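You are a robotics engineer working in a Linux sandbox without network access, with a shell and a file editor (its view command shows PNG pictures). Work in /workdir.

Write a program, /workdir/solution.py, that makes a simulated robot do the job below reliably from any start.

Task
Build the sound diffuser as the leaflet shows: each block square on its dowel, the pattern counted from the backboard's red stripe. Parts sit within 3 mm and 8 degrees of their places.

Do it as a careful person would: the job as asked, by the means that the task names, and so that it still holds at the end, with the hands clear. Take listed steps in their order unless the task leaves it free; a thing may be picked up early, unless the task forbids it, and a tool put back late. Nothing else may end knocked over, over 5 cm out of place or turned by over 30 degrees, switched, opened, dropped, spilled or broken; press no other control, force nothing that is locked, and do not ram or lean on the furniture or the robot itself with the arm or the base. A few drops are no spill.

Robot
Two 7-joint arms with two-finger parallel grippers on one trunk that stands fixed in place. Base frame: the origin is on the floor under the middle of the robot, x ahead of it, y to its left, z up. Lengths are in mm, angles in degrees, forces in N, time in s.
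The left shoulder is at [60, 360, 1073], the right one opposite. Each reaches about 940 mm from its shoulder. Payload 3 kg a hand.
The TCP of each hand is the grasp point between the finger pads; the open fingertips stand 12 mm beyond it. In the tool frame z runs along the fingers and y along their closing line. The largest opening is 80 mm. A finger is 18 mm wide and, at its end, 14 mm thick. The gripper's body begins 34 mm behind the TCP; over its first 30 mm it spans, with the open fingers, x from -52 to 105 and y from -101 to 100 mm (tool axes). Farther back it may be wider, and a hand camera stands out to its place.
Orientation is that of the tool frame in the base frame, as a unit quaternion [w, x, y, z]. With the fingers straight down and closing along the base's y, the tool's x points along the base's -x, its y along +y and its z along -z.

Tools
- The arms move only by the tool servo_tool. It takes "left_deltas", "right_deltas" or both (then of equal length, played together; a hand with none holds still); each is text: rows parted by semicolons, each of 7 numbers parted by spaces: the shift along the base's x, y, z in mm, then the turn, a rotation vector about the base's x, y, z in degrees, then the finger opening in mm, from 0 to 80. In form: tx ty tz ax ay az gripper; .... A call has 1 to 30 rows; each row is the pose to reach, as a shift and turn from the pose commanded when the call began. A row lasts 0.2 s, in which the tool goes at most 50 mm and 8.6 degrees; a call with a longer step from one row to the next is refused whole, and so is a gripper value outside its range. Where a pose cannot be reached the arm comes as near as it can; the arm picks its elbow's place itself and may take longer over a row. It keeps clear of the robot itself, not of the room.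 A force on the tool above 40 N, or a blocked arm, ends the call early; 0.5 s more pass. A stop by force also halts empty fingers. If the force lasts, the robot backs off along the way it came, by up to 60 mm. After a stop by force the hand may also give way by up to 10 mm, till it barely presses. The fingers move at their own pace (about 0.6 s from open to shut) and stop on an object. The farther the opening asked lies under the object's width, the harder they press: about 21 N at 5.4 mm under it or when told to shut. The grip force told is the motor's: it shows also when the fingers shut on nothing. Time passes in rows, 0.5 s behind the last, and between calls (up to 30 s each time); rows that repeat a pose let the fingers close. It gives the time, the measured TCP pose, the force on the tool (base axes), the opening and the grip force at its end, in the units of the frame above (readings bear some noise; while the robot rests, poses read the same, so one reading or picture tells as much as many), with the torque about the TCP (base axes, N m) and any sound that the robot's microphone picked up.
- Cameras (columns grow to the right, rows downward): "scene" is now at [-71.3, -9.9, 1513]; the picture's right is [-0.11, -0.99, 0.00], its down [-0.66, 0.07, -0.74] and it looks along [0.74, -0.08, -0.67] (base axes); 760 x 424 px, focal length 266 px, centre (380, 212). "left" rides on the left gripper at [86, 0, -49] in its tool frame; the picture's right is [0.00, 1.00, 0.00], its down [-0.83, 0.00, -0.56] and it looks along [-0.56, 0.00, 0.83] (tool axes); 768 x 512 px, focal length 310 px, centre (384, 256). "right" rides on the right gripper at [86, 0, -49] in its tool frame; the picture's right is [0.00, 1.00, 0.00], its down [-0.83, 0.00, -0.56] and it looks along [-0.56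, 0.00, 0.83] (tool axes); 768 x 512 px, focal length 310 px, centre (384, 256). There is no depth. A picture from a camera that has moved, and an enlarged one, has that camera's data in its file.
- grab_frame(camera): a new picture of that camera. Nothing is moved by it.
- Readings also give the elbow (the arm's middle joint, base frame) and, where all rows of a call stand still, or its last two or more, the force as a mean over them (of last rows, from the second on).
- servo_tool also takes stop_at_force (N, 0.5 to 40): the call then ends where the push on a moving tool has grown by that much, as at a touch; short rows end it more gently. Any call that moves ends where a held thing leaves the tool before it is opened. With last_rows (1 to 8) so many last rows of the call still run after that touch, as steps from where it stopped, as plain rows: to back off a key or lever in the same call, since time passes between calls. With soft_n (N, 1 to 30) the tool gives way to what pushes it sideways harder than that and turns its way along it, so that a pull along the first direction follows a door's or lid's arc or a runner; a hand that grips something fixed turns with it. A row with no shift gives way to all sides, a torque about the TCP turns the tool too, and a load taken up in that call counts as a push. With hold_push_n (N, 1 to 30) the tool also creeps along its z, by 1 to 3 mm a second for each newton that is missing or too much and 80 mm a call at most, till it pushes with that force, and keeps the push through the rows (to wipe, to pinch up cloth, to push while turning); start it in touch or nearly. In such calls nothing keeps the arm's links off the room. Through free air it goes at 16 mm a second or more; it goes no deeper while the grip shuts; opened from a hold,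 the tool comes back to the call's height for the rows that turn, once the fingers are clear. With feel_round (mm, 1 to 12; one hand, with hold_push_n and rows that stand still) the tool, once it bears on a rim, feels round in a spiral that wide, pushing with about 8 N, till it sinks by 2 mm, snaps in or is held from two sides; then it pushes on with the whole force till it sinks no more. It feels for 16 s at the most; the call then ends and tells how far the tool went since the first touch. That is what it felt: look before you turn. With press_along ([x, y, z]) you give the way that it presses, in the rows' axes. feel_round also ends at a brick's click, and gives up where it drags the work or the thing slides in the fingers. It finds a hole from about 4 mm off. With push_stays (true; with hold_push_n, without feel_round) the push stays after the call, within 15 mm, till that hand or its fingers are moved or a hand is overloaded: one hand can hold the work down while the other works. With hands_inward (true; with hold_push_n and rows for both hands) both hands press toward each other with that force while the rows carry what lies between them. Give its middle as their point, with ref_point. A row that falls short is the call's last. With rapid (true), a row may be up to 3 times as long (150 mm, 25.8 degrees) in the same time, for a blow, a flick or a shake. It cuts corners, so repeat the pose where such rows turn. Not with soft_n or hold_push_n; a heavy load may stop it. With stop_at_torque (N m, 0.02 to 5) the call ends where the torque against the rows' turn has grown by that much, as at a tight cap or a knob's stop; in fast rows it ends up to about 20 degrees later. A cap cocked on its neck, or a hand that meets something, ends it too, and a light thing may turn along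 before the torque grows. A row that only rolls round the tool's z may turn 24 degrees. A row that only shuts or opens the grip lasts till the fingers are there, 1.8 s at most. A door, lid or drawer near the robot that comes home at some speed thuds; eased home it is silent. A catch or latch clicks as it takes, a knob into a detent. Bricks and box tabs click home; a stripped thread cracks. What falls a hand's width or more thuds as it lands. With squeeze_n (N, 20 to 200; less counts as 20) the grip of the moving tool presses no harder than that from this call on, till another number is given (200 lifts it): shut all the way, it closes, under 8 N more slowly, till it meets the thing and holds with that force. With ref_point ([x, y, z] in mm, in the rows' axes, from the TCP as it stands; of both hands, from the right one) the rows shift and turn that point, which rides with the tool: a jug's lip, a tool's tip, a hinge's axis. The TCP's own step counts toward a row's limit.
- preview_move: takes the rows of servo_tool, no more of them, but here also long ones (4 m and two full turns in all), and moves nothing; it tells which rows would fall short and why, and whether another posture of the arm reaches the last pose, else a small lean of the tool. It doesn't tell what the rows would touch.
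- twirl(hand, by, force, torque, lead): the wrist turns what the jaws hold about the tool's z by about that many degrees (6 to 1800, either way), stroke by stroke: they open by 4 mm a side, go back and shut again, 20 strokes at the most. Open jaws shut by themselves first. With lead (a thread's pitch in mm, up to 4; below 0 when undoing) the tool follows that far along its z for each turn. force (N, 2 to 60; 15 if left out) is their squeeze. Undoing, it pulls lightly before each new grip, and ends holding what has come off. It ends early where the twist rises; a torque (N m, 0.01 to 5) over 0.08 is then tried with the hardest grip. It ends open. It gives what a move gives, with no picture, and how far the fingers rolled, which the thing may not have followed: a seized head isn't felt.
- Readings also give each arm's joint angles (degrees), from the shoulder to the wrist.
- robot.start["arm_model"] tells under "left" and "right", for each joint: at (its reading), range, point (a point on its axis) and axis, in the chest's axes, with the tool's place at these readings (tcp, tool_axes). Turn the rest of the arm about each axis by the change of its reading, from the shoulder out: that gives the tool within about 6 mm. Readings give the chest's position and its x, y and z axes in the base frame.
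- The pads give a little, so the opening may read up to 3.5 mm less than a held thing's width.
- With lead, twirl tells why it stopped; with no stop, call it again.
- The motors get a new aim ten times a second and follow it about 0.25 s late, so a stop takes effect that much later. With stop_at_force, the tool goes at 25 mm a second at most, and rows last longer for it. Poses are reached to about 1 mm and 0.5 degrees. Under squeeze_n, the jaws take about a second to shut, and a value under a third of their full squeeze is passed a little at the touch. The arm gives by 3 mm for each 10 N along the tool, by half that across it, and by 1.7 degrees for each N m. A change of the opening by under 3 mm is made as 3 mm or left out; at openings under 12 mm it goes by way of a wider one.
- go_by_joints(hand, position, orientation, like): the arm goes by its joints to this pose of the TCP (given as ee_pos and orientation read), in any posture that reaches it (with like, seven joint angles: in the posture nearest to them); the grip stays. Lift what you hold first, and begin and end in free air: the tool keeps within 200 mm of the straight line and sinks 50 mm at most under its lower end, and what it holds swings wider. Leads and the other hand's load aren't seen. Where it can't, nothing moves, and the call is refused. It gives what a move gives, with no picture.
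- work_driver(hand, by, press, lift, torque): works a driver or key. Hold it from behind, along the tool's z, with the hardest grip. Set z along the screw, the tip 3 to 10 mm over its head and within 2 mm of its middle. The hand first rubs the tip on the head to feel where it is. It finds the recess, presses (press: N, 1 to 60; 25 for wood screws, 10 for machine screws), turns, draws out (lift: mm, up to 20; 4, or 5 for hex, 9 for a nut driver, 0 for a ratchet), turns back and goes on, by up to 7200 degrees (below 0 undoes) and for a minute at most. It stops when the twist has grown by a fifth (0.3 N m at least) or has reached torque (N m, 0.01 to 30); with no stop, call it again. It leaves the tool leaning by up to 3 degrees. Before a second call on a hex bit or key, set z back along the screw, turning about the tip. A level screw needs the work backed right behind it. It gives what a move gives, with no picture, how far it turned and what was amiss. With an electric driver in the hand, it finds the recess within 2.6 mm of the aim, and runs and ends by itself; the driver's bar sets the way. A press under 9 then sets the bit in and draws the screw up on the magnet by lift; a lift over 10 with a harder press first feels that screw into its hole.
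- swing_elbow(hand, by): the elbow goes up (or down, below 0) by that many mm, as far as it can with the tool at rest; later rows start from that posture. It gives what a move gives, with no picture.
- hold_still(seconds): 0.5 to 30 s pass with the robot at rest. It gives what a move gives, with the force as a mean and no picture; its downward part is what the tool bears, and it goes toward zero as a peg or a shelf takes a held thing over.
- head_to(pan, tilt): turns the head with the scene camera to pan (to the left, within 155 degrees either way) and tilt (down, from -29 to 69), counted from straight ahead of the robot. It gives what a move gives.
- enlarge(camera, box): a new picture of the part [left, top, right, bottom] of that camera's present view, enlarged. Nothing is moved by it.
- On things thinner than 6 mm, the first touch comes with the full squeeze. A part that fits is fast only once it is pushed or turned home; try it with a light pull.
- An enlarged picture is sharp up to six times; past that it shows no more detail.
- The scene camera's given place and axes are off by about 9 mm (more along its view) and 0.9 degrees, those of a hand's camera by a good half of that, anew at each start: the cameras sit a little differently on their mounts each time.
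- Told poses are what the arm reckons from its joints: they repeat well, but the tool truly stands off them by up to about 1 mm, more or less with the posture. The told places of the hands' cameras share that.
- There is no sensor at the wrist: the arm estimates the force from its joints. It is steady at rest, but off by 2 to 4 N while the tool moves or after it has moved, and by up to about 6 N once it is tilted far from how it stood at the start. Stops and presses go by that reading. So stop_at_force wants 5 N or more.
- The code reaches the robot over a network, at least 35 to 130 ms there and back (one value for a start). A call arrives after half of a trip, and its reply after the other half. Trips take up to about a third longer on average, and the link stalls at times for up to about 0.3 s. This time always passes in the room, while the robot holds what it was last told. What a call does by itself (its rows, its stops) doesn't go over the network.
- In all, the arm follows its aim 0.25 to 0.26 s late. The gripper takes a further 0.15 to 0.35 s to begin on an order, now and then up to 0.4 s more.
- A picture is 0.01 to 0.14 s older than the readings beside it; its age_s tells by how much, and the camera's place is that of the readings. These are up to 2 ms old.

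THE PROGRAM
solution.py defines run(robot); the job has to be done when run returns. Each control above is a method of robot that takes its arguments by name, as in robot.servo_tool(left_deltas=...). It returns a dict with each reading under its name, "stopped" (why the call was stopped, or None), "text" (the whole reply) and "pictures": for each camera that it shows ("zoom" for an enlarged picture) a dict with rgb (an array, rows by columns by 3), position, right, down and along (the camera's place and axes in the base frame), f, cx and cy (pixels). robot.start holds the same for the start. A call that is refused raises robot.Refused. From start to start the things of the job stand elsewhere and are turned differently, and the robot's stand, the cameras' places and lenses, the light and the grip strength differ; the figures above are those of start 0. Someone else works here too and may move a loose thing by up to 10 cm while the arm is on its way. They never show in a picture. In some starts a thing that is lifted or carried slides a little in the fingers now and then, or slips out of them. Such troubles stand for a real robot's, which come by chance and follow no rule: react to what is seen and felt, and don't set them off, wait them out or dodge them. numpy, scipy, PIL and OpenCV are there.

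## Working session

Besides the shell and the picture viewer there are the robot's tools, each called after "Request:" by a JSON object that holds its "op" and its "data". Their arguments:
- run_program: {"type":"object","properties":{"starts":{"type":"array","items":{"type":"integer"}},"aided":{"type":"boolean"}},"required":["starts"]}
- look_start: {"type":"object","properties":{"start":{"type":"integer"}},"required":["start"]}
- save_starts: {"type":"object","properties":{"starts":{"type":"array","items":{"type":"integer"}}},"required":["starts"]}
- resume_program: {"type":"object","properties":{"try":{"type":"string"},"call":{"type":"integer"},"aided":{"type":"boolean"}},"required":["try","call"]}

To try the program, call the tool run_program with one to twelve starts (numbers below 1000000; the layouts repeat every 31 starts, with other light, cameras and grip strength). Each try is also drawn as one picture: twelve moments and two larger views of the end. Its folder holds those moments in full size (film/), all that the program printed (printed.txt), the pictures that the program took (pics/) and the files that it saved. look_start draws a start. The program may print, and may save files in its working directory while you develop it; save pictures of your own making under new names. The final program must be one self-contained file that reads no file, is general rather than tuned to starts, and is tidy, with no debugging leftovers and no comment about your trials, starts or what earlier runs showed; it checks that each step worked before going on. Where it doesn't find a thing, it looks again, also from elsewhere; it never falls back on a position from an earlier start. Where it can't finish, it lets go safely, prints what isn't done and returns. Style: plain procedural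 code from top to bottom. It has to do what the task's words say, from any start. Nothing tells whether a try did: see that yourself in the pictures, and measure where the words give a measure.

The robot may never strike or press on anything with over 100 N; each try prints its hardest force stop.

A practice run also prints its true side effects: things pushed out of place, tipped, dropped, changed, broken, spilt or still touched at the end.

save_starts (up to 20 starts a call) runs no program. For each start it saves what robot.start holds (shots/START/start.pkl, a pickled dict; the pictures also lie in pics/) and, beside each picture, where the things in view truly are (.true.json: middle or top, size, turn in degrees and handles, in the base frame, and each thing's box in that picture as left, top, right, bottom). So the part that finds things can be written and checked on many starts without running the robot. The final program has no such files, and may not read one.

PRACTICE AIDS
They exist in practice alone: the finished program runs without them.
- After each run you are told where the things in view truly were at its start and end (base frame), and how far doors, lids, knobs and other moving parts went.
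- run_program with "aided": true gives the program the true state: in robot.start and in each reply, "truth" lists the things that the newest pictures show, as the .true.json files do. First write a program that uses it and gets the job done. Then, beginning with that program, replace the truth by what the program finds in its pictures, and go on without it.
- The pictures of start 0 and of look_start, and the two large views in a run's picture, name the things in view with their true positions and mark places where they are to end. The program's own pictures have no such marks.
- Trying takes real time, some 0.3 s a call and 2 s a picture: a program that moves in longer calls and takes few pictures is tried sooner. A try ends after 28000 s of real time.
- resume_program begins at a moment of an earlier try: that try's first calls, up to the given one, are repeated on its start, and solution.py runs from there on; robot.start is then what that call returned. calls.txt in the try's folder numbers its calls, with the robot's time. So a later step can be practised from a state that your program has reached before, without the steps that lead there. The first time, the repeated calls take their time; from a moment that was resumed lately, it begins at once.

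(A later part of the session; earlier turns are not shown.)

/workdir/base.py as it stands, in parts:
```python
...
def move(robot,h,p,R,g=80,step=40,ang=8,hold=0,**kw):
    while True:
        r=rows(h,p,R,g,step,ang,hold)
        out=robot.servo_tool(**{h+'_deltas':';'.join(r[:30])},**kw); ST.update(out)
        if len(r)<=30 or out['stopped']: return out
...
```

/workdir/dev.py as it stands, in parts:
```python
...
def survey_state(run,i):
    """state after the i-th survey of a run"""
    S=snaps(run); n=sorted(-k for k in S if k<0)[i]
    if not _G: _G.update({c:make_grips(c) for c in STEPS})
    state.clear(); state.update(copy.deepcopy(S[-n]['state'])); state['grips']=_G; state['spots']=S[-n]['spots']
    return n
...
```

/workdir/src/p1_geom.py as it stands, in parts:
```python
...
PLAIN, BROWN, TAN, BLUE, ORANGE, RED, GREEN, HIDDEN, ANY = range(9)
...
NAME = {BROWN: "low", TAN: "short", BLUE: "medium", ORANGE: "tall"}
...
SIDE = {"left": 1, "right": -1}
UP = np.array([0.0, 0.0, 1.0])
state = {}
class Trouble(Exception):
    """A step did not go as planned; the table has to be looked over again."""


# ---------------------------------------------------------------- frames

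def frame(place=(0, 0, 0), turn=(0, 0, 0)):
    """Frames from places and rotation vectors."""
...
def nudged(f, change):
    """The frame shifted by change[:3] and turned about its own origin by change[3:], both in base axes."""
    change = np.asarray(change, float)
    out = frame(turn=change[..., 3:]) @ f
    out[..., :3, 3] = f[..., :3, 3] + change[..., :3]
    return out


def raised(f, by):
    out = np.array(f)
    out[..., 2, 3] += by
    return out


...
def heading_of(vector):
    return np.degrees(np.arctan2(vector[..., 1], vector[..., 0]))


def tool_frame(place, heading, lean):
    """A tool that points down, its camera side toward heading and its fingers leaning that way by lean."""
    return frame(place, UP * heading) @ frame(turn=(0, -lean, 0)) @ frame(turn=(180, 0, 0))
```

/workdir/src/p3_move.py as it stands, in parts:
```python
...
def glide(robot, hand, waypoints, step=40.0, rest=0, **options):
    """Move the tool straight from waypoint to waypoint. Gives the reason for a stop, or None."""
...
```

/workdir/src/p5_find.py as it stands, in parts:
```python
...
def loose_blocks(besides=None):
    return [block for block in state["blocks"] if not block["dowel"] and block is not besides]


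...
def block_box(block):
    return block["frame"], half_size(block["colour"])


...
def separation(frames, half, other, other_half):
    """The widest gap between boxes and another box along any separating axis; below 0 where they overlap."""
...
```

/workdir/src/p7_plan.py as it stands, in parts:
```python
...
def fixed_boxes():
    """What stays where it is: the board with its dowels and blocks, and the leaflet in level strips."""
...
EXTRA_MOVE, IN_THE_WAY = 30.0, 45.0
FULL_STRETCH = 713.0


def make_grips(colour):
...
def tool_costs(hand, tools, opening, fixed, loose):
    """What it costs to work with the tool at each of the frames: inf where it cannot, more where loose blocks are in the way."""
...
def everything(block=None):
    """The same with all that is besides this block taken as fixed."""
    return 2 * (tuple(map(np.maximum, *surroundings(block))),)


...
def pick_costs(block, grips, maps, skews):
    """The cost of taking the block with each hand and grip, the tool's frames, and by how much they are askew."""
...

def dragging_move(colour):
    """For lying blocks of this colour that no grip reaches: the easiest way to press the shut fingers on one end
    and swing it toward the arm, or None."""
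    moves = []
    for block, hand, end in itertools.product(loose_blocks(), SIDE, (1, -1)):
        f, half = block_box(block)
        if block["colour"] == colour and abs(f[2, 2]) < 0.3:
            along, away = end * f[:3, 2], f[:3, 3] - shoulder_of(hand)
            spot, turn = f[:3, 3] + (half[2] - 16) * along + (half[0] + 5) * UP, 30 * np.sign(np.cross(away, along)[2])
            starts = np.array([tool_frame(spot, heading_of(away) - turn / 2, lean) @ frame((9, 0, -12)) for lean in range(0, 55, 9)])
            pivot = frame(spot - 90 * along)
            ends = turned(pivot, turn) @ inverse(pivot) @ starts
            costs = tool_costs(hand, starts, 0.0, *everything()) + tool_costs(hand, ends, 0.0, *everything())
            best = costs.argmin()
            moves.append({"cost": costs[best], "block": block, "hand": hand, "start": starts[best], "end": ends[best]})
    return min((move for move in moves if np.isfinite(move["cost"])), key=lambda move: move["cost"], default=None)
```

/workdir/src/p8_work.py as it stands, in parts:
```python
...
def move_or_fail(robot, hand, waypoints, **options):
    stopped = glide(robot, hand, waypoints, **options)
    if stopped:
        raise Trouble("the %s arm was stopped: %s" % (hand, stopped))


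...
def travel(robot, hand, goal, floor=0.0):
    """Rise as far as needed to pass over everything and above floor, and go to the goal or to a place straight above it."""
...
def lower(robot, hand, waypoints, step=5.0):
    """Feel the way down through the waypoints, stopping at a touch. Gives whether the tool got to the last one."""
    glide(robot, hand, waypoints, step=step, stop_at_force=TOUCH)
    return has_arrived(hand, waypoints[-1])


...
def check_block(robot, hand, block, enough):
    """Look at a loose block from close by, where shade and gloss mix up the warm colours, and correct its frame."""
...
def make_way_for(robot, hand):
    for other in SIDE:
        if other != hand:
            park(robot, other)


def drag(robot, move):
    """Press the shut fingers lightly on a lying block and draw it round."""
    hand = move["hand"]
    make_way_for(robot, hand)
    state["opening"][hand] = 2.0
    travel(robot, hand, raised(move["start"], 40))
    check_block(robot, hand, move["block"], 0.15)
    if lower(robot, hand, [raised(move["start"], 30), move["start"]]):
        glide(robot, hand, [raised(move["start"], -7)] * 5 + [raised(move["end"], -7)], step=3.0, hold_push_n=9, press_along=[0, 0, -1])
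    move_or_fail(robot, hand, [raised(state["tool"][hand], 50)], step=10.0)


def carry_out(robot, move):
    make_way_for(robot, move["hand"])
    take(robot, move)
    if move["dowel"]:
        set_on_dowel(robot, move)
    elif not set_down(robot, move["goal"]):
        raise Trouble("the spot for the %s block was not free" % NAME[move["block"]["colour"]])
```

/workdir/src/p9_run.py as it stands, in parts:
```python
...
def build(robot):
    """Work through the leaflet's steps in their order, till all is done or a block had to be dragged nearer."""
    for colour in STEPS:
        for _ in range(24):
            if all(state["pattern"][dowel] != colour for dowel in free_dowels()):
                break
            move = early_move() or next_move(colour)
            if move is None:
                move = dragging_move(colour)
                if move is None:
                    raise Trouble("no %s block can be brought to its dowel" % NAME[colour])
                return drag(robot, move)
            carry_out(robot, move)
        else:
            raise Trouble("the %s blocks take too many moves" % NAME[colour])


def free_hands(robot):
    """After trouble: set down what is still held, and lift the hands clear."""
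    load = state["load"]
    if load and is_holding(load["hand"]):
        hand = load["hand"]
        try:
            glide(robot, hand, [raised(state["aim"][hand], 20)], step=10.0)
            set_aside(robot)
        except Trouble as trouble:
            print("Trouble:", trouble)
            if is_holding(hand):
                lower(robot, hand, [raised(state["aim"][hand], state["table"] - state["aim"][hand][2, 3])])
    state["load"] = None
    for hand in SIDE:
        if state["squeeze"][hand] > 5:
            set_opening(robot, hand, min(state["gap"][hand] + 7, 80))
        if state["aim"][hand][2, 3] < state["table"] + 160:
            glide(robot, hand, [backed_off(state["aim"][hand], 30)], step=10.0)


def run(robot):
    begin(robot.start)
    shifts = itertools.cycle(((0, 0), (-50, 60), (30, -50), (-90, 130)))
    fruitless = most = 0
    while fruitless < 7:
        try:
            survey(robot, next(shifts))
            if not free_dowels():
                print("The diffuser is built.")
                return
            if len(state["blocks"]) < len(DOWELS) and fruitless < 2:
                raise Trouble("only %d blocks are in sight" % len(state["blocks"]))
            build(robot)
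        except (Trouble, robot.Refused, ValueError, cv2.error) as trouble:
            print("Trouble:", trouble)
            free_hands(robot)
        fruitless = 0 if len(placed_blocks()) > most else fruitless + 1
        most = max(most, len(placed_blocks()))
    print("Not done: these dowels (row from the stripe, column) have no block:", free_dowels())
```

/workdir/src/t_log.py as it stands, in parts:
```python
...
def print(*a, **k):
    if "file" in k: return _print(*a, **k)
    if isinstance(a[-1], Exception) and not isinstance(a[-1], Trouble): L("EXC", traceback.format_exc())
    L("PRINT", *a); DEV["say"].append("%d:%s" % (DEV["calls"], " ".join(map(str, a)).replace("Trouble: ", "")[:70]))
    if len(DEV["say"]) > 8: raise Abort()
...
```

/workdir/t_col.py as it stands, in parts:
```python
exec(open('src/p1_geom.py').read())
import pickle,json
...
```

```bash
cd /workdir; cat src/p5*.py; cat src/t_log.py; cat summ.py
```

```text
# ---------------------------------------------------------------- finding the board and calibrating the cameras on it

def placed_blocks():
    return [block for block in state["blocks"] if block["dowel"]]


def loose_blocks(besides=None):
    return [block for block in state["blocks"] if not block["dowel"] and block is not besides]


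def other_blocks(block):
    return [other for other in state["blocks"] if other is not block]


def block_box(block):
    return block["frame"], half_size(block["colour"])


def board_shape():
    """The board with the blocks that are on it."""
    return BOARD_SHAPE + [(block["seat"], half_size(block["colour"]), block["colour"]) for block in placed_blocks()]


def free_dowels():
    return [dowel for dowel in DOWELS if all(block["dowel"] != dowel for block in placed_blocks())]


def set_board(f):
    state["board"] = f
    for block in placed_blocks():
        block["frame"] = f @ block["seat"]


def spot_board(views):
    """The board's rough frame, found by its red stripe, or None."""
    level = state["table"] + BOARD_THICK
    seeds = np.vstack([onto_level(view, np.argwhere(view["label"] == RED)[:, ::-1], level) for view in views])
    seeds = np.unique((seeds[(seeds[:, 0] > 300) & (seeds[:, 0] < 1100) & (np.abs(seeds[:, 1]) < 700)] / 12).round(), axis=0) * 12
    if not len(seeds):
        return None
    seeds[:, 2] = level
    frames = (frame(seeds[:, None], UP * np.arange(0, 360, 5)[:, None]) @ frame((0, 98, 0))).reshape(-1, 4, 4)
    marks = [((x, -98, 0), RED) for x in range(-90, 91, 12)] + [(DOWELS[dowel] + (10, 10, 0), TAN) for dowel in free_dowels()]
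    marks += [(place[:3, 3] + UP * half[2], colour) for place, half, colour in board_shape()[2:]]
    points, colours = apply(frames, [point for point, _ in marks]), [colour for _, colour in marks]
    seen = np.mean([look_up(view["label"], pixels(view, points)[0]) == colours for view in views], 0)
    votes = np.sqrt(seen).mean(1)
    best = search(partial(match, views, board_shape(), count=8), frames[votes.argmax()], (10, 10, 4, 0, 0, 4), (8, 8, 7, 6, 5, 4, 3))
    return best if (seen[votes.argmax()] > 0).mean() > 0.6 else None


def fit_board(views, start, spread, screens):
    """The board's frame fitted to the views, and the share of its edges that agree."""
    return fit(views, start, board_shape(), spread, (4, 3, 2, 1.5), screens, [DOWELS[dowel] for dowel in free_dowels()])


def calibrate(views, board):
    """Find how the cameras truly sit on their mounts from several views of the board. Gives the board's frame,
    or None if the views don't agree."""
    found = []
    for view in views:
        rough = search(partial(match, [view], BOARD_SHAPE, count=10), board, (12, 12, 8, 0, 0, 1.5), (8, 8, 7, 6, 5, 4, 3, 2), tries=200)
        fine, share = fit([view], rough, BOARD_SHAPE, (5, 5, 8, 1, 1, 1), (4, 3, 2), dowels=DOWELS.values())
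        if share > 0.35:
            found.append(find_edges(view, fine, BOARD_SHAPE, 2, [], DOWELS.values())[0])
    cameras = ["scene", *SIDE]
    if any(sum(part[0]["camera"] == hand for part in found) < 3 for hand in SIDE):
        return None
    mount_spread = np.array([[6, 6, 9, 0.7, 0.7, 0.7]] + 2 * [[4, 4, 5, 0.4, 0.4, 0.4]])
    arm_spread = np.array([0.4, 0.4, 0.4, 0.03, 0.03, 0.03])

    def unpack(values):
        mounts = values[4:22].reshape(3, 6) * mount_spread
        state["mount"].update(zip(cameras, frame(mounts[:, :3], mounts[:, 3:])))
        return nudged(board, [*values[:3], 0, 0, values[3]])

    def errors(values):
        seen = nudged(unpack(values), values[22:].reshape(-1, 6) * arm_spread)
        off = np.concatenate([edge_errors(f, [part]) for f, part in zip(seen, found)])
        return np.concatenate([np.arcsinh(2 * off) / 2, values[4:]])

    values = least_squares(errors, np.zeros(22 + 6 * len(found)), max_nfev=40, x_scale="jac").x
    board = unpack(values)
    return board if np.abs(values[22:]).max() < 6 else None


# ---------------------------------------------------------------- finding the blocks

def separation(frames, half, other, other_half):
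    """The widest gap between boxes and another box along any separating axis; below 0 where they overlap."""
    local = inverse(other) @ frames
    turn, shift = local[..., :3, :3], local[..., :3, 3]
    size = np.abs(turn)
    gap = np.maximum((np.abs(shift) - size @ half - other_half).max(-1),
                     (np.abs(np.einsum("...i,...ij->...j", shift, turn)) - other_half @ size - half).max(-1))
    for i, j in itertools.product(range(3), repeat=2):
        a, b, c, d = (i + 1) % 3, (i + 2) % 3, (j + 1) % 3, (j + 2) % 3
        room = (np.abs(shift[..., b] * turn[..., a, j] - shift[..., a] * turn[..., b, j])
                - other_half[a] * size[..., b, j] - other_half[b] * size[..., a, j]
                - half[c] * size[..., i, d] - half[d] * size[..., i, c])
        length = np.hypot(turn[..., a, j], turn[..., b, j])
        gap = np.where(length > 0.05, np.maximum(gap, room / np.maximum(length, 0.05)), gap)
    return gap


def likely_middles(views):
    """For each colour, the points over the table that could lie inside a block: no view sees bare table near them."""
    middle = state["board"][:3, 3]
    grid = np.stack(np.meshgrid(np.arange(440, 1080, 8.0), middle[1] + np.arange(-760, 760, 8.0),
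                                state["table"] + np.arange(16, 170, 8.0)), -1).reshape(-1, 3)
    vetoes, votes = np.zeros(len(grid)), np.zeros((len(grid), HIDDEN + 1))
    for view in views:
        bare = cv2.medianBlur(np.uint8(np.isin(view["label"], (PLAIN, GREEN))), 5)
        spots, depth = pixels(view, grid)
        label = look_up(view["label"], spots)
        room = look_up(cv2.distanceTransform(1 - bare, cv2.DIST_L2, 3), spots) * depth / view["f"]
        vetoes += (room < 8) & (label != HIDDEN)
        votes[np.arange(len(grid)), label] += 1
        keep = vetoes < 2
        grid, vetoes, votes = grid[keep], vetoes[keep], votes[keep]
    shown = votes[:, :HIDDEN].sum(1)
    return {colour: grid[(votes[:, colour] >= 2 + vetoes) & (votes[:, colour] >= 0.3 * shown)] for colour in STEPS}


def uncovered(views, blocks):
    """The views with these blocks blanked out."""
    views = [dict(view, label=view["label"].copy()) for view in views]
    for view, block in itertools.product(views, blocks):
        paint_box(view["label"], view, *block_box(block), HIDDEN)
    return views


def showing(views, f):
    """The views in which the place of the frame lies, or nearly so."""
    kept = []
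    for view in views:
        spot, depth = pixels(view, f[:3, 3])
        if depth > 30 and (np.abs(spot - np.array(view["label"].shape[::-1]) / 2) < np.array(view["label"].shape[::-1]) / 2 + 10).all():
            kept.append(view)
    return kept


def trial_frames(middles, count, random):
    """Blocks at these middles: some standing, some lying, some askew."""
    tips = random.choice([0.0, 90.0, -1.0], count, p=[0.5, 0.35, 0.15])
    askew = tips < 0
    tips[askew] = random.uniform(10, 90, askew.sum())
    places = middles[random.integers(len(middles), size=count)] + random.uniform(-4, 4, (count, 3))
    return (frame(places, random.uniform(0, 360, (count, 1)) * UP) @ frame(turn=tips[:, None] * (1, 0, 0))
            @ frame(turn=(askew * random.uniform(0, 90, count))[:, None] * UP))


def levelled(f):
    """The frame set exactly level if it nearly is, and whether it is."""
    axis = f[:3, np.abs(f[2, :3]).argmax()]
    tip = np.degrees(np.cross(axis * np.sign(axis[2]), UP))
    is_level = np.linalg.norm(tip) < 3.5
    return nudged(f, (0, 0, 0, *(tip * is_level))), is_level


def refined(views, f, colour, others):
    """The block's frame fitted to the edges that the other blocks leave in sight."""
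    views, screens = showing(views, f), [block_box(block) for block in others]
    if not views:
        return f
    f, is_level = levelled(fit(views, f, block_shape(colour), (6, 6, 6, 10, 10, 10), (4, 3, 2), screens)[0])
    tip = 0.01 if is_level else 5
    return fit(views, f, block_shape(colour), (4, 4, 4, tip, tip, 5), (2, 1.5), screens)[0]


def colour_share(views, f, colour, others):
    """How much of what the views show of a block here has its colour."""
    screens, points = [block_box(block) for block in others], apply(f, LATTICE * (half_size(colour) - 4))
    own, shown = 2, 3
    for view in showing(views, f):
        labels = look_up(view["label"], pixels(view, points)[0])[~screened(camera_frame(view)[:3, 3], points, screens, 1)]
        own += (labels == colour).sum()
        shown += (labels != HIDDEN).sum()
    return own / shown


def evidence(views, f, colour, others):
    """How surely the views show this block here, from 0 to 1: its edges are the picture's, its inside has its colour."""
    screens = [block_box(block) for block in others]
    agree, sought = 0, 8
    for view in showing(views, f):
        found, count = find_edges(view, f, block_shape(colour), 6, screens)
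        scale = view["f"] / pixels(view, f[:3, 3])[1]
        agree += (np.abs(edge_errors(f, [found])) < max(1.2 * scale, 1.2)).sum()
        sought += count
    return agree / sought * colour_share(views, f, colour, others)


def best_block_near(views, middles, colour, others, random):
    """The block of this colour that best fits the views round these points, and the evidence for it."""
    frames = trial_frames(middles, 700, random)
    score = partial(match, showing(views, frames[0]), block_shape(colour))
    scores = score(frames, 5, count=2)
    kinds = np.digitize(np.abs(frames[:, 2, 2]), (0.01, 0.99))
    starts = [frames[np.where(kinds == kind, scores, -9).argmax()] for kind in range(3)]
    trials = np.array([search(score, f, (4, 4, 4, 6, 6, 10), (5, 4, 3, 3), tries=80) for f in starts])
    scores = score(trials, 2.5)
    fits = [refined(views, f, colour, others) for f in trials[scores > scores.max() - 0.12]]
    return max(((evidence(views, f, colour, others), f) for f in fits), key=lambda pair: pair[0])


def is_supported(f, half, blocks):
    """Whether a block here would rest on the table, on something flat or on another block."""
    lowest = apply(f, CORNERS * half)[:, 2].min() - state["table"]
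    gaps = [separation(f, half, *block_box(block)) for block in blocks]
    return lowest > -6 and min(gaps, default=9) > -4 and (lowest < 38 or min(gaps, default=9) < 4)


def find_blocks(views, known):
    """The known blocks together with those others that the views show, up to four of each colour."""
    blocks, random = list(known), np.random.default_rng(0)
    middles = likely_middles(views)
    for (effort, enough), colour in itertools.product(((4000, 0.7), (12000, 0.6), (30000, 0.5)), STEPS[::-1]):
        half, places = half_size(colour), middles[colour]
        missing = 4 - sum(block["colour"] == colour for block in blocks)
        for f, size in map(block_box, blocks):
            places = places[(np.abs(apply(inverse(f), places)) > size + 8).any(1)]
        if not missing or not len(places):
            continue
        frames = trial_frames(places, min(effort, 10 * len(places)), random)
        lowest = apply(frames, CORNERS * half)[..., 2].min(1) - state["table"]
        scores = match(uncovered(views, blocks), block_shape(colour), frames, 6, count=2) - 0.15 * (np.abs(lowest - 10) > 18)
        finds = []
        while len(frames) and len(finds) < missing + 6 and sum(score > enough + 0.1 for score, _ in finds) < missing:
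            middle = frames[scores.argmax(), :3, 3]
            around = np.vstack([middle, places[np.linalg.norm(places - middle, axis=1) < 18]])
            finds.append(best_block_near(views, around, colour, blocks, random))
            keep = np.linalg.norm(frames[:, :3, 3] - middle, axis=1) > 25
            keep &= (np.abs(apply(inverse(finds[-1][1]), frames[:, :3, 3])) > half + 8).any(1)
            frames, scores = frames[keep], scores[keep]
        for score, f in sorted(finds, key=lambda pair: -pair[0]):
            if missing and score > enough and is_supported(f, half, blocks):
                blocks.append({"colour": colour, "frame": f, "sure": 0.0, "dowel": None})
                missing -= 1
    for block in blocks[len(known):]:
        block["frame"] = refined(views, block["frame"], block["colour"], [b for b in blocks if b is not block])
    return blocks


def find_hole(views, block):
    """Turn the block's frame so that its z points away from the hole, as far as the views show its ends."""
    f, verdict = block["frame"], 0.0
    screens = [block_box(other) for other in other_blocks(block)]
    ring = apply(frame(turn=UP * np.arange(0, 360, 30)[:, None]), [(11, 0, 0)])[:, 0]
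    for view, end in itertools.product(views, (1, -1)):
        eye, middle = camera_frame(view)[:3, 3], UP * end * HEIGHT[block["colour"]] / 2
        sight = apply(inverse(f), [eye])[0] - middle
        points = apply(f, middle + np.vstack([ring, 2.5 * LATTICE[1::3]]))
        spots, depth = pixels(view, points)
        detail = end * sight[2] / np.linalg.norm(sight) * view["f"] / depth.mean()
        if detail > 0.25 and not (screened(eye, points, screens, 2) | (look_up(view["label"], spots) == HIDDEN)).any():
            shade = look_up(view["tone"], spots)[:, 2]
            darker = shade[:len(ring)].min() - shade[len(ring):].min()
            verdict += end * min(detail, 1.5) * np.clip((0.25 - darker) / 0.15, -2, 1)
    block["sure"] = block["sure"] + verdict
    if block["sure"] + 0.1 * f[2, 2] < 0:
        block["frame"], block["sure"] = f @ frame(turn=(180, 0, 0)), -block["sure"]


def seat(dowel, colour):
    """The frame of a block on its dowel, within the board's frame."""
    return frame(DOWELS[dowel] + UP * HEIGHT[colour] / 2)


def is_square_on(f, dowel, colour):
    """Whether a block at this frame sits squarely on the dowel."""
    off = inverse(state["board"] @ seat(dowel, colour)) @ f
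    turn = (heading_of(off[:3, 0]) + 45) % 90 - 45
    return np.hypot(*off[:2, 3]) < 5.5 and abs(off[2, 3]) < 7 and abs(off[2, 2]) > 0.99 and abs(turn) < 6.5


def count_as_placed(block, dowel):
    within = seat(dowel, block["colour"])
    block.update(dowel=dowel, seat=within, frame=state["board"] @ within)


def check_seat(views, block):
    """Count a placed block as loose again if the views show it raised, turned or gone."""
    f, colour, others = block["frame"], block["colour"], other_blocks(block)
    seated = evidence(views, f, colour, others)
    changes = [(0, 0, up, 0, 0, turn) for up, turn in ((0, 0), (DOWEL_HEIGHT, 0), (0, 20), (0, -20), (0, 45))]
    fits = [refined(views, start, colour, others) for start in nudged(f, changes[:1] if seated > 0.6 else changes)]
    score, best = max(((evidence(views, g, colour, others), g) for g in fits), key=lambda pair: pair[0])
    is_elsewhere = score > max(seated + 0.15, 0.5) and not is_square_on(best, block["dowel"], colour)
    if is_elsewhere or colour_share(views, f, colour, others) < 0.25:
        block.update(dowel=None, frame=best)


def flat_spots(views):
    """Points on the table, each with its distance from the nearest rim of any flat thing and from the table's edge."""
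    xs, ys = np.arange(420, 1000, 4.0), state["board"][1, 3] + np.arange(-700, 700, 4.0)
    grid = np.stack(np.meshgrid(xs, ys, [state["table"] + 4]), -1)[:, :, 0]
    shown, rims, pale = np.zeros((3, len(ys), len(xs)))
    kernel = np.ones((3, 3), np.uint8)
    for view in uncovered(views, state["blocks"]):
        spots = pixels(view, grid)[0]
        label, tone = look_up(view["label"], spots), cv2.medianBlur(look_up(view["tone"], spots), 3)
        clear = cv2.erode(np.uint8(label != HIDDEN), kernel, iterations=2)
        if (label == PLAIN).any():
            shown += clear
            rims += clear * (cv2.morphologyEx(tone, cv2.MORPH_GRADIENT, kernel) @ (2.0, 2.0, 1.0) > 0.3)
            pale += clear * (label == PLAIN) * (tone[..., 2] > np.percentile(tone[label == PLAIN, 2], 80) - 0.5)
    _, patches, sizes, _ = cv2.connectedComponentsWithStats(np.uint8((pale > 0.7 * shown) & (shown > 1)))
    bare = np.argwhere((patches > 0) & (sizes[patches, cv2.CC_STAT_AREA] > 600))[:, ::-1]
    taken = [(block["frame"][:2, 3] - grid[0, 0, :2]) / 4 for block in state["blocks"]]
    top = np.zeros(shown.shape, np.uint8)
    cv2.fillConvexPoly(top, cv2.convexHull(np.vstack([bare, *taken]).astype(np.int32)), 1)
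    top[[0, -1]] = 0
    room, inland = (4 * cv2.distanceTransform(area, cv2.DIST_L2, 3) for area in (top * np.uint8(rims <= 0.35 * shown), top))
    return grid[::4, ::4].reshape(-1, 3), room[::4, ::4].ravel(), inland[::4, ::4].ravel()


def held_score(view, colour, frames, reach):
    """For a block close to the camera at each of the frames: how many more of its edges lie on the picture's edges
    than not, less a penalty for foreign colours inside it."""
    which, _, _, normal, spots, depth = outline(view, frames, half_size(colour), 10)
    across = normal[:, None] * (reach * view["f"] / depth)[..., None]
    near, far = ((look_up(view["tone"], spots - k * across) - look_up(view["tone"], spots + k * across)) for k in (1, 2.5))
    contrast, beyond = (np.sqrt(step ** 2 @ np.float32([2, 2, 1])) for step in (near, far - near))
    sharp = np.clip((contrast - 0.5 * beyond) / 0.12, 0, 1)
    shown = look_up(view["label"], spots) != HIDDEN
    worth = np.minimum(np.linalg.norm(spots[:, -1] - spots[:, 0], axis=1) / 120, 1)
    foreign = np.isin(view["label"], (PLAIN, GREEN, RED) + ((BLUE,) if colour != BLUE else (TAN, ORANGE)))
    inside = pixels(view, apply(frames, LATTICE * (half_size(colour) - 2)))[0]
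    penalty = 0.15 * look_up(foreign & (view["tone"][..., 2] > 3.3), inside).sum(1)
    return np.bincount(which, (shown * (sharp - 0.4)).mean(1) * worth, len(frames)) - penalty


def fit_held(view, colour, expected):
    """The frame of a block between the fingers, where it may have slid or sit askew, and the share of its edges that agree.
    The camera looks between the fingers, so they hide nothing of it."""
    view = dict(view, own=[], label=view["plain_label"])
    tool, shape, random = view["tool"], [(np.eye(4), half_size(colour), ANY)], np.random.default_rng(0)
    fits, bonus = [], []
    for twist, doubt in ((0.7, 0.0), (7.0, 0.5)):
        spread = np.array((4, 1, 4, twist, 4, twist))
        changes = random.normal(size=(8000, 6)) * spread * (1, 0.3, 1.3, 0.6, 2, 0.6) * random.choice((0.5, 1, 2), (8000, 1))
        trials = tool @ frame(changes[:, :3], changes[:, 3:]) @ inverse(tool) @ expected
        starts = [expected, *trials[np.argsort(-held_score(view, colour, trials, 1.5))[:8]]]
        fits += [fit([view], start, shape, spread, (2.5, 1.5, 1), axes=tool) for start in starts]
        bonus += [0.2 - doubt] + 8 * [-doubt]
        best = fits[(held_score(view, colour, np.array([f for f, _ in fits]), 0.8) + bonus).argmax()]
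        if best[1] > 0.8:
            break
    return best


# ======== development tail (not part of the final program)
import pickle, time, copy, traceback
np.set_printoptions(precision=1, suppress=True, linewidth=200)
DEV = {"log": open("log.txt", "w", buffering=1), "n": 0, "truth": None, "snaps": {}, "clock": 0.0, "calls": 0, "say": [], "seat": None}
class Abort(BaseException): pass
def L(*a): print("%4d %6.1f" % (DEV["calls"], DEV["clock"]), *a, file=DEV["log"])
_print = print
def print(*a, **k):
    if "file" in k: return _print(*a, **k)
    if isinstance(a[-1], Exception) and not isinstance(a[-1], Trouble): L("EXC", traceback.format_exc())
    L("PRINT", *a); DEV["say"].append("%d:%s" % (DEV["calls"], " ".join(map(str, a)).replace("Trouble: ", "")[:70]))
    if len(DEV["say"]) > 8: raise Abort()
def snap(): return copy.deepcopy({k: v for k, v in state.items() if k not in ("grips", "spots")})
class Spy:
    def __init__(s, r): s.r = r; s.start = r.start; s.Refused = r.Refused
    def __getattr__(s, name):
        def call(**k):
            rep = getattr(s.r, name)(**k); DEV["calls"] += 1; DEV["clock"] = rep.get("clock", DEV["clock"])
            if name in ("grab_frame", "enlarge"):
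                DEV["n"] += 1; T = rep.get("truth"); DEV["truth"] = T["things"] if isinstance(T, dict) else T
                pic = list(rep["pictures"].values())[0]
                DEV["snaps"][DEV["n"]] = dict(state=snap(), truth=DEV["truth"], cam=k["camera"], call=DEV["calls"], pic={a: b for a, b in pic.items() if a != "rgb"})
            if "hold_push_n" in k and DEV["seat"] is not None: L("  feel" if "feel_round" in k else "  press", rep["left_ee_pos" if "left_deltas" in k else "right_ee_pos"] - DEV["seat"][:3, 3], (rep.get("stopped") or "none")[:200])
            elif rep.get("stopped"): L("   stop:", rep["stopped"][:100])
            if "sound" in rep.get("text", "").lower() or "thud" in rep.get("text", ""): L("   text:", [l for l in rep["text"].split("\n") if "sound" in l.lower() or "thud" in l])
            return rep
        return call
def near_truth(f, name):
    T = [t for t in DEV["truth"] or [] if t["name"].startswith(name)]
    if not T: return ""
    t = min(T, key=lambda t: np.linalg.norm(f[:3, 3] - t["centre"]))
    return "err %s dyaw %.1f tilt %s" % (f[:3, 3] - t["centre"], (heading_of(f[:3, 0]) - t["yaw"] + 45) % 90 - 45, t["tilt"])
def wrap(name, after, before=None):
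    fn = globals()[name]
    def w(*a, **k):
        if before: before(*a, **k)
        t = time.time(); out = fn(*a, **k); after(out, time.time() - t, *a, **k); return out
    globals()[name] = w
def lean_of(f): return int(np.degrees(np.arccos(min(1, -f[2, 2]))))
def _move(m, t, *a):
    if m: L("MOVE", NAME[m["block"]["colour"]], m["hand"], m["block"]["frame"][:3, 3].round(), "->", m["dowel"] or m["goal"][:3, 3].round(), "lean", lean_of(m["take"]), lean_of(m["put"]), "skew", m["skew"], "cost %.0f  %.0fs" % (m["cost"], t), "grip", m["grip"][:3, 3], "z %.1f %.1f" % (m["block"]["frame"][2, 2], m["goal"][2, 2]), "sure %.1f" % m["block"]["sure"])
wrap("dragging_move", lambda m, t, *a: L("PRINT turning", m and (m["hand"], m["block"]["frame"][:3, 3].round(), m["cost"])))
wrap("next_move", _move); wrap("early_move", _move)
def _ev(out, t, views, f, colour, others):
    if len(views) == 1 and not DEV.get("quiet"): L("  pic", DEV["n"], "evidence %.2f" % out, near_truth(f, NAME[colour]))
wrap("evidence", _ev)
wrap("fit_held", lambda out, t, view, colour, start: L("  pic", DEV["n"], "held %.2f" % out[1], "shift", (out[0][:3, 3] - start[:3, 3]) @ view["tool"][:3, :3], "turn", turn_between(start, out[0]) @ view["tool"][:3, :3], near_truth(out[0], NAME[colour])))
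wrap("fit_board", lambda out, t, views, start, *a: L("  pic", DEV["n"], "board %.2f" % out[1], "shift", out[0][:3, 3] - start[:3, 3], "turn %.2f" % turn_between(start, out[0])[2]))
def _lower(out, t, robot, hand, way, **k):
    if not out: L("  lower", state["tool"][hand][:3, 3] - way[-1][:3, 3], turn_between(way[-1], state["tool"][hand]), "step", k.get("step"))
wrap("lower", _lower)
wrap("slide_home", lambda out, t, robot, hand, tool, w: L("  home", out, state["tool"][hand][:3, 3] - tool[:3, 3]), lambda robot, hand, tool, w: DEV.update(seat=tool))
def _travel(out, t, robot, hand, goal, *a):
    dq = state["joints"][hand] - solve_arm(hand, state["tool"][hand][None])[0][0]; d = state["tool"][hand][:3, 3] - goal[:3, 3]
    if not a or np.abs(d[:2]).max() > 2: L("  travel", hand, d, "dq", dq.round().astype(int))
wrap("travel", _travel)
wrap("take", lambda out, t, robot, m: L("  gap", state["gap"][m["hand"]], state["squeeze"][m["hand"]]))
def _seat(out, t, views, block):
    DEV["quiet"] = False
    if len(views) == 1 or not block["dowel"]: L("  seated", bool(block["dowel"]), block["frame"][:3, 3], near_truth(block["frame"], NAME[block["colour"]]))
wrap("check_seat", _seat, lambda *a: DEV.update(quiet=True))
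def _survey(out, t, *a):
    L("SURVEY %.0fs" % t, "pic", DEV["n"], len(state["blocks"]), "blocks, placed", len(placed_blocks()), "board", state["board"][:3, 3], "%.1f" % heading_of(state["board"][:3, 0]), "leaflet", state["leaflet"][:3, 3].round(), "".join(map(str, state["pattern"].values())))
    DEV["snaps"][-DEV["n"]] = dict(state=snap(), spots=state["spots"])
wrap("survey", _survey)
_run = run
def run(robot):
    t = time.time()
    try: _run(Spy(robot))
    except Abort: DEV["say"].append("ABORT")
    except Exception: L(traceback.format_exc()); DEV["say"].append(traceback.format_exc()[-400:])
    DEV["snaps"][0] = dict(state=snap()); pickle.dump(DEV["snaps"], open("snaps.pkl", "wb"))
    _print("%.0fs sim, %.0fs real, %d placed;" % (DEV["clock"], time.time() - t, len(placed_blocks())), " | ".join(DEV["say"])[-600:])
import sys,re,glob,os
# one line per move that had something to remark (all with -a)
every='-a' in sys.argv
for pat in [a for a in sys.argv[1:] if a!='-a']:
  for run in sorted(glob.glob(f'runs/{pat}*')):
    lines=[]; cur=['','']; n=feel=0
    for l in open(f'{run}/log.txt'):
        w=l.split()
        if len(w)<3: continue
        nums=lambda s:[float(x) for x in re.findall(r'-?\d+\.\d*',s)]
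        if w[2]=='MOVE':
            lines.append(cur); n+=1
            m=re.search(r'MOVE (\w+) (\w)\w+ \[\s*(-?\d+)\.\s+(-?\d+)\..*?-> (.*?) lean (\d+) (\d+) skew (\S+).* z (\S+) (\S+)',l); cur=['%s %s %s (%s,%s)>%s %s/%s%s%s:'%(w[0],m[1][:3],m[2],m[3],m[4],re.sub(r'[ .]+',' ',m[5]),m[6],m[7],'' if m[8]=='0' else ' sk'+m[8],'' if m[9]==m[10]=='1.0' else ' z%s>%s'%(m[9],m[10])),'']
        elif w[2]=='lower':
            v=nums(l.split('lower')[1])
            if 'step None' in l or max(map(abs,v[:2]))>3: cur[1]+=' L%s(%.0f,%.0f,%.0f)'%(w[0],*v[:3])
        elif w[2] in('feel','press'):
            v=nums(l.split(w[2])[1]); feel+=w[2]=='press'
            if v[2]>4 or every or w[2]=='feel': cur[1]+=' %s(%.1f,%.1f,%.0f)'%(w[2][0].upper(),*v[:3])
        elif w[2]=='home' and w[3]=='False': cur[1]+=' miss'
        elif w[2]=='PRINT' and 'built' not in l: cur[1]+=' !'+w[0]+' '+l.split('PRINT')[1].strip().replace('Trouble: ','')[:70]
        elif w[2]=='SURVEY' and (w[6]!='16' or 0<int(w[9])<16 or every): cur[1]+=' [survey %s/%s]'%(w[6],w[9])
        elif w[2]=='seated' and w[3]=='False': cur[1]+=' UNSEATED'
        elif w[2]=='text:': cur[1]+=' SOUND'+w[0]
        elif w[2]=='pic' and w[4]=='held':
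            v=nums(l.split('shift')[1].split('err')[0]); e=nums(l.split('err')[1].split('dyaw')[0]) if 'err' in l else [0]
            if max(map(abs,v[:3]))>3.5 or max(map(abs,v[3:6]))>3.5 or float(w[5])<0.65 or 4<max(map(abs,e))<40: cur[1]+=' h%s(%s %.0f,%.0f,%.0f° e%.0f)'%(w[3],w[5],v[0],v[2],v[4],max(map(abs,e)))
        elif w[2]=='pic' and w[4] in('evidence','board') and float(w[5])<0.45: cur[1]+=' %s%s(%s)'%(w[4][0],w[3],w[5])
    lines.append(cur)
    print('==',os.path.basename(run),n,'moves',feel,'presses')
    for a,b in lines:
        if b or every: print(' ',(a+b)[:330])
```

```bash
cd /workdir; cp -r src src_v3; python - <<'E'
import re
p='src/p7_plan.py'; s=open(p).read()
i=s.index('def dragging_move')
s=s[:i]+'''def drags(block):
    """The ways to press the shut fingers on a block's top and slide it along, each with its cost."""
    f, half = block_box(block)
    spots, _, inland = state["spots"]
    top = f[:3, 3] + UP * (5 + (half / np.abs(f[2, :3]).clip(0.01)).min())
    heading = heading_of(f[:3, np.abs(f[2, :3]).argmin()])
    starts = np.array([tool_frame(top, heading + turn, lean) @ frame((9 * np.sign(lean), 0, -12))
                       for turn in range(0, 360, 15) for lean in range(-50, 51, 10)])
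    around, boxes = everything(block), fixed_boxes() + [block_box(other) for other in loose_blocks(block)]
    at_start, options = {hand: tool_costs(hand, starts, 0.0, *around) for hand in SIDE}, []
    for angle in np.radians(np.arange(0, 360, 30) + heading):
        change = DRAG * np.array([np.cos(angle), np.sin(angle), 0, 0, 0, 0])
        path = nudged(f, np.linspace(0, 1, 5)[:, None] * change)
        gaps = np.min([separation(path, half, *other) for other in boxes], 0)
        if gaps[1:].min() > min(gaps[0], 4) and inland[np.linalg.norm(spots - path[-1, :3, 3], axis=1).argmin()] > 60:
            ease = pick_costs(dict(block, frame=path[-1]), state["grips"][block["colour"]][0], around, (0, -24, 24))[0].min()
            for hand in SIDE:
                costs = at_start[hand] + tool_costs(hand, nudged(starts, change), 0.0, *around)
                cost = costs.min() / 4 + min(ease, 80) + abs(path[-1, 0, 3] - 640) / 5 - min(gaps[-1], 60) / 4
                options.append({"cost": cost, "block": block, "hand": hand, "start": starts[costs.argmin()], "change": change})
    return options


def dragging_move(colour):
    """For low-lying blocks of this colour that no grip reaches: the best way to drag one to a better place, or None."""
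    low = [block for block in loose_blocks() if block["colour"] == colour and block["frame"][2, 3] < state["table"] + 45]
    options = [option for block in low for option in drags(block) if np.isfinite(option["cost"])]
    return min(options, key=lambda option: option["cost"], default=None)
'''
s=s.replace("FULL_STRETCH = 713.0\n","FULL_STRETCH = 713.0\nDRAG = 66.0\n")
open(p,'w').write(s)
p='src/p8_work.py'; s=open(p).read()
i=s.index('def drag('); j=s.index('def carry_out')
s=s[:i]+'''def drag(robot, move):
    """Press the shut fingers lightly on a block and slide it along."""
    hand, start = move["hand"], move["start"]
    make_way_for(robot, hand)
    state["opening"][hand] = 2.0
    travel(robot, hand, raised(start, 45))
    check_block(robot, hand, move["block"], 0.15)
    if lower(robot, hand, [raised(start, 35), raised(start, 15)]) and not lower(robot, hand, [raised(start, -12)], step=3.0):
        touch = state["aim"][hand]
        glide(robot, hand, [touch] * 5 + [nudged(touch, move["change"])], step=3.0, hold_push_n=9, press_along=[0, 0, -1])
    move_or_fail(robot, hand, [raised(state["tool"][hand], 50)], step=10.0)


'''+s[j:]
open(p,'w').write(s)
E
cat > t_drag.py <<'E'
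from dev import *
for run,i in (('017_start181',-1),('017_start181',-2),('017_start185',-1),('015_start119',-2)):
    n=survey_state(run,i)
    print(run,n,[(NAME[b['colour']],b['frame'][:3,3].round()) for b in loose_blocks()], 'board',state['board'][:3,3],heading_of(state['board'][:3,0]))
    t=time.time()
    for b in loose_blocks():
        if b['frame'][2,3]<state['table']+45 and b['colour']==ORANGE:
            for o in sorted(drags(b),key=lambda o:o['cost'])[:4]:
                s=o['start']; print('  ',b['frame'][:3,3].round(),'%.0f'%o['cost'],o['hand'],o['change'][:2].round(),'lean',np.degrees(np.arccos(-s[2,2])).round(),'x',s[:3,0].round(2))
    print(time.time()-t)
E
export OMP_NUM_THREADS=1 OPENBLAS_NUM_THREADS=1; python t_drag.py; grep -n "turning" -A12 runs/017_start181/log.txt | head -40
```

```text
017_start181 216 [('tall', array([ 908., -284.,  768.]))] board [764.19  33.19 758.74] 0.837202041947723
   [ 908. -284.  768.] 77 right [-66.  -2.] lean 30.0 x [-0.83 -0.25 -0.5 ]
   [ 908. -284.  768.] 83 right [-58.  31.] lean 30.0 x [-0.83 -0.25 -0.5 ]
   [ 908. -284.  768.] 109 right [-56. -35.] lean 30.0 x [-0.83 -0.25 -0.5 ]
   [ 908. -284.  768.] 113 right [-35.  56.] lean 30.0 x [-0.83 -0.25 -0.5 ]
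0.9323639869689941
017_start181 201 [('tall', array([ 908., -283.,  768.]))] board [764.13  33.34 758.92] 0.7819302270719863
   [ 908. -283.  768.] 81 right [-66.  -3.] lean 30.0 x [-0.83 -0.26 -0.5 ]
   [ 908. -283.  768.] 85 right [-58.  31.] lean 30.0 x [-0.83 -0.26 -0.5 ]
   [ 908. -283.  768.] 109 right [-56. -35.] lean 30.0 x [-0.83 -0.26 -0.5 ]
   [ 908. -283.  768.] 113 right [-35.  56.] lean 30.0 x [-0.83 -0.26 -0.5 ]
0.7316572666168213
017_start185 240 [('tall', array([751., 114., 763.]))] board [742.37 -14.46 759.16] -82.2236484848434
   [751. 114. 763.] 10 left [-60.  28.] lean 10.0 x [-0.09  0.98 -0.17]
   [751. 114. 763.] 29 left [-38.  54.] lean 10.0 x [-0.09  0.98 -0.17]
   [751. 114. 763.] 36 left [-6. 66.] lean 10.0 x [-0.09  0.98 -0.17]
   [751. 114. 763.] 39 left [-66.  -6.] lean 10.0 x [-0.09  0.98 -0.17]
0.9043993949890137
015_start119 187 [('tall', array([ 935., -277.,  763.]))] board [763.71  31.89 758.66] 0.810151009110975
   [ 935. -277.  763.] 72 right [-66.  -6.] lean 40.0 x [-0.76 -0.07 -0.64]
   [ 935. -277.  763.] 78 right [-60.  28.] lean 40.0 x [-0.76 -0.07 -0.64]
   [ 935. -277.  763.] 80 right [-54. -38.] lean 40.0 x [-0.76 -0.07 -0.64]
   [ 935. -277.  763.] 121 right [-38.  54.] lean 40.0 x [-0.76 -0.07 -0.64]
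0.7210321426391602
230: 398  716.3 PRINT turning ('right', array([ 934., -275.,  762.]), np.float64(22.789681995576544))
231- 401  728.7   travel right [ 0.3 -0.1 -0.3] dq [-10   0  16  -3 -26   5  12]
232- 402  728.7   pic 111 evidence 0.83 err [ 147.  -295.4  -46.9] dyaw 3.6 tilt 0
233- 404  736.0   press [ 196.4 -361.8  -47.7] none
234- 405  737.0   press [ 190.2 -364.9  -54.5] none
235- 436  797.0   pic 126 board 0.90 shift [0.1 0.3 1.1] turn -0.04
236- 436  797.0 SURVEY 47s pic 126 16 blocks, placed 15 board [764.1  33.3 758.9] 0.8 leaflet [971. -87. 747.] 2413314213244231
237: 436  797.0 PRINT turning None
238- 436  797.0 PRINT Trouble: no tall block can be brought to its dowel
239- 465  851.8   pic 141 board 0.91 shift [ 0.2 -0.1  0. ] turn -0.01
240- 465  851.8 SURVEY 41s pic 141 16 blocks, placed 15 board [764.3  33.3 758.9] 0.8 leaflet [970. -87. 747.] 2413314213244231
241: 465  851.8 PRINT turning None
242- 465  851.8 PRINT Trouble: no tall block can be brought to its dowel
243- 495  911.9   pic 156 board 0.89 shift [-0.1 -0.2 -0.1] turn 0.03
244- 495  911.9 SURVEY 46s pic 156 16 blocks, placed 15 board [764.2  33.1 758.8] 0.8 leaflet [971. -87. 747.] 2413314213244231
245: 495  911.9 PRINT turning None
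246- 495  911.9 PRINT Trouble: no tall block can be brought to its dowel
247- 525  968.4   pic 171 board 0.91 shift [-0.1  0.2  0.1] turn -0.03
248- 525  968.4 SURVEY 38s pic 171 16 blocks, placed 15 board [764.1  33.3 758.8] 0.8 leaflet [971. -87. 747.] 2413314213244231
249: 525  968.4 PRINT turning None
250- 525  968.4 PRINT Trouble: no tall block can be brought to its dowel
251- 555 1034.8   pic 186 board 0.90 shift [-0.1  0.   0.1] turn 0.05
252- 555 1034.8 SURVEY 43s pic 186 16 blocks, placed 15 board [764.   33.3 758.9] 0.8 leaflet [971. -88. 747.] 2413314213244231
253: 555 1034.8 PRINT turning None
254- 555 1034.8 PRINT Trouble: no tall block can be brought to its dowel
255- 585 1092.5   pic 201 board 0.91 shift [0.2 0.1 0. ] turn -0.05
256- 585 1092.5 SURVEY 39s pic 201 16 blocks, placed 15 board [764.1  33.3 758.9] 0.8 leaflet [970. -87. 747.] 2413314213244231
257: 585 1092.5 PRINT turning None
258- 585 1092.5 PRINT Trouble: no tall block can be brought to its dowel
259- 615 1150.8   pic 216 board 0.89 shift [ 0.1 -0.1 -0.2] turn 0.06
260- 615 1150.8 SURVEY 38s pic 216 16 blocks, placed 15 board [764.2  33.2 758.7] 0.8 leaflet [971. -87. 747.] 2413314213244231
261: 615 1150.8 PRINT turning None
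262- 615 1150.8 PRINT Trouble: no tall block can be brought to its dowel
263- 615 1150.8 PRINT Not done: these dowels (row from the stripe, column) have no block: [(0, 1)]
```

```bash
cd /workdir; python - <<'E'
p='src/p1_geom.py'; s=open(p).read()
s=s.replace('''    """A step did not go as planned; the table has to be looked over again."""
''','''    """A step did not go as planned; the table has to be looked over again."""


# Pictures that show nothing usable may also end in one of the other two.
SETBACKS = (Trouble, ValueError, cv2.error)
''')
open(p,'w').write(s)
p='src/p9_run.py'; s=open(p).read()
s=s.replace("        except Trouble as trouble:\n","        except (*SETBACKS, robot.Refused) as trouble:\n")
s=s.replace("except (Trouble, robot.Refused, ValueError, cv2.error) as trouble:","except (*SETBACKS, robot.Refused) as trouble:")
s=s.replace("till all is done or a block had to be dragged nearer.","till all is done or a block had to be dragged.")
open(p,'w').write(s)
E
./build.sh dev
```

```text
1676 solution.py
```

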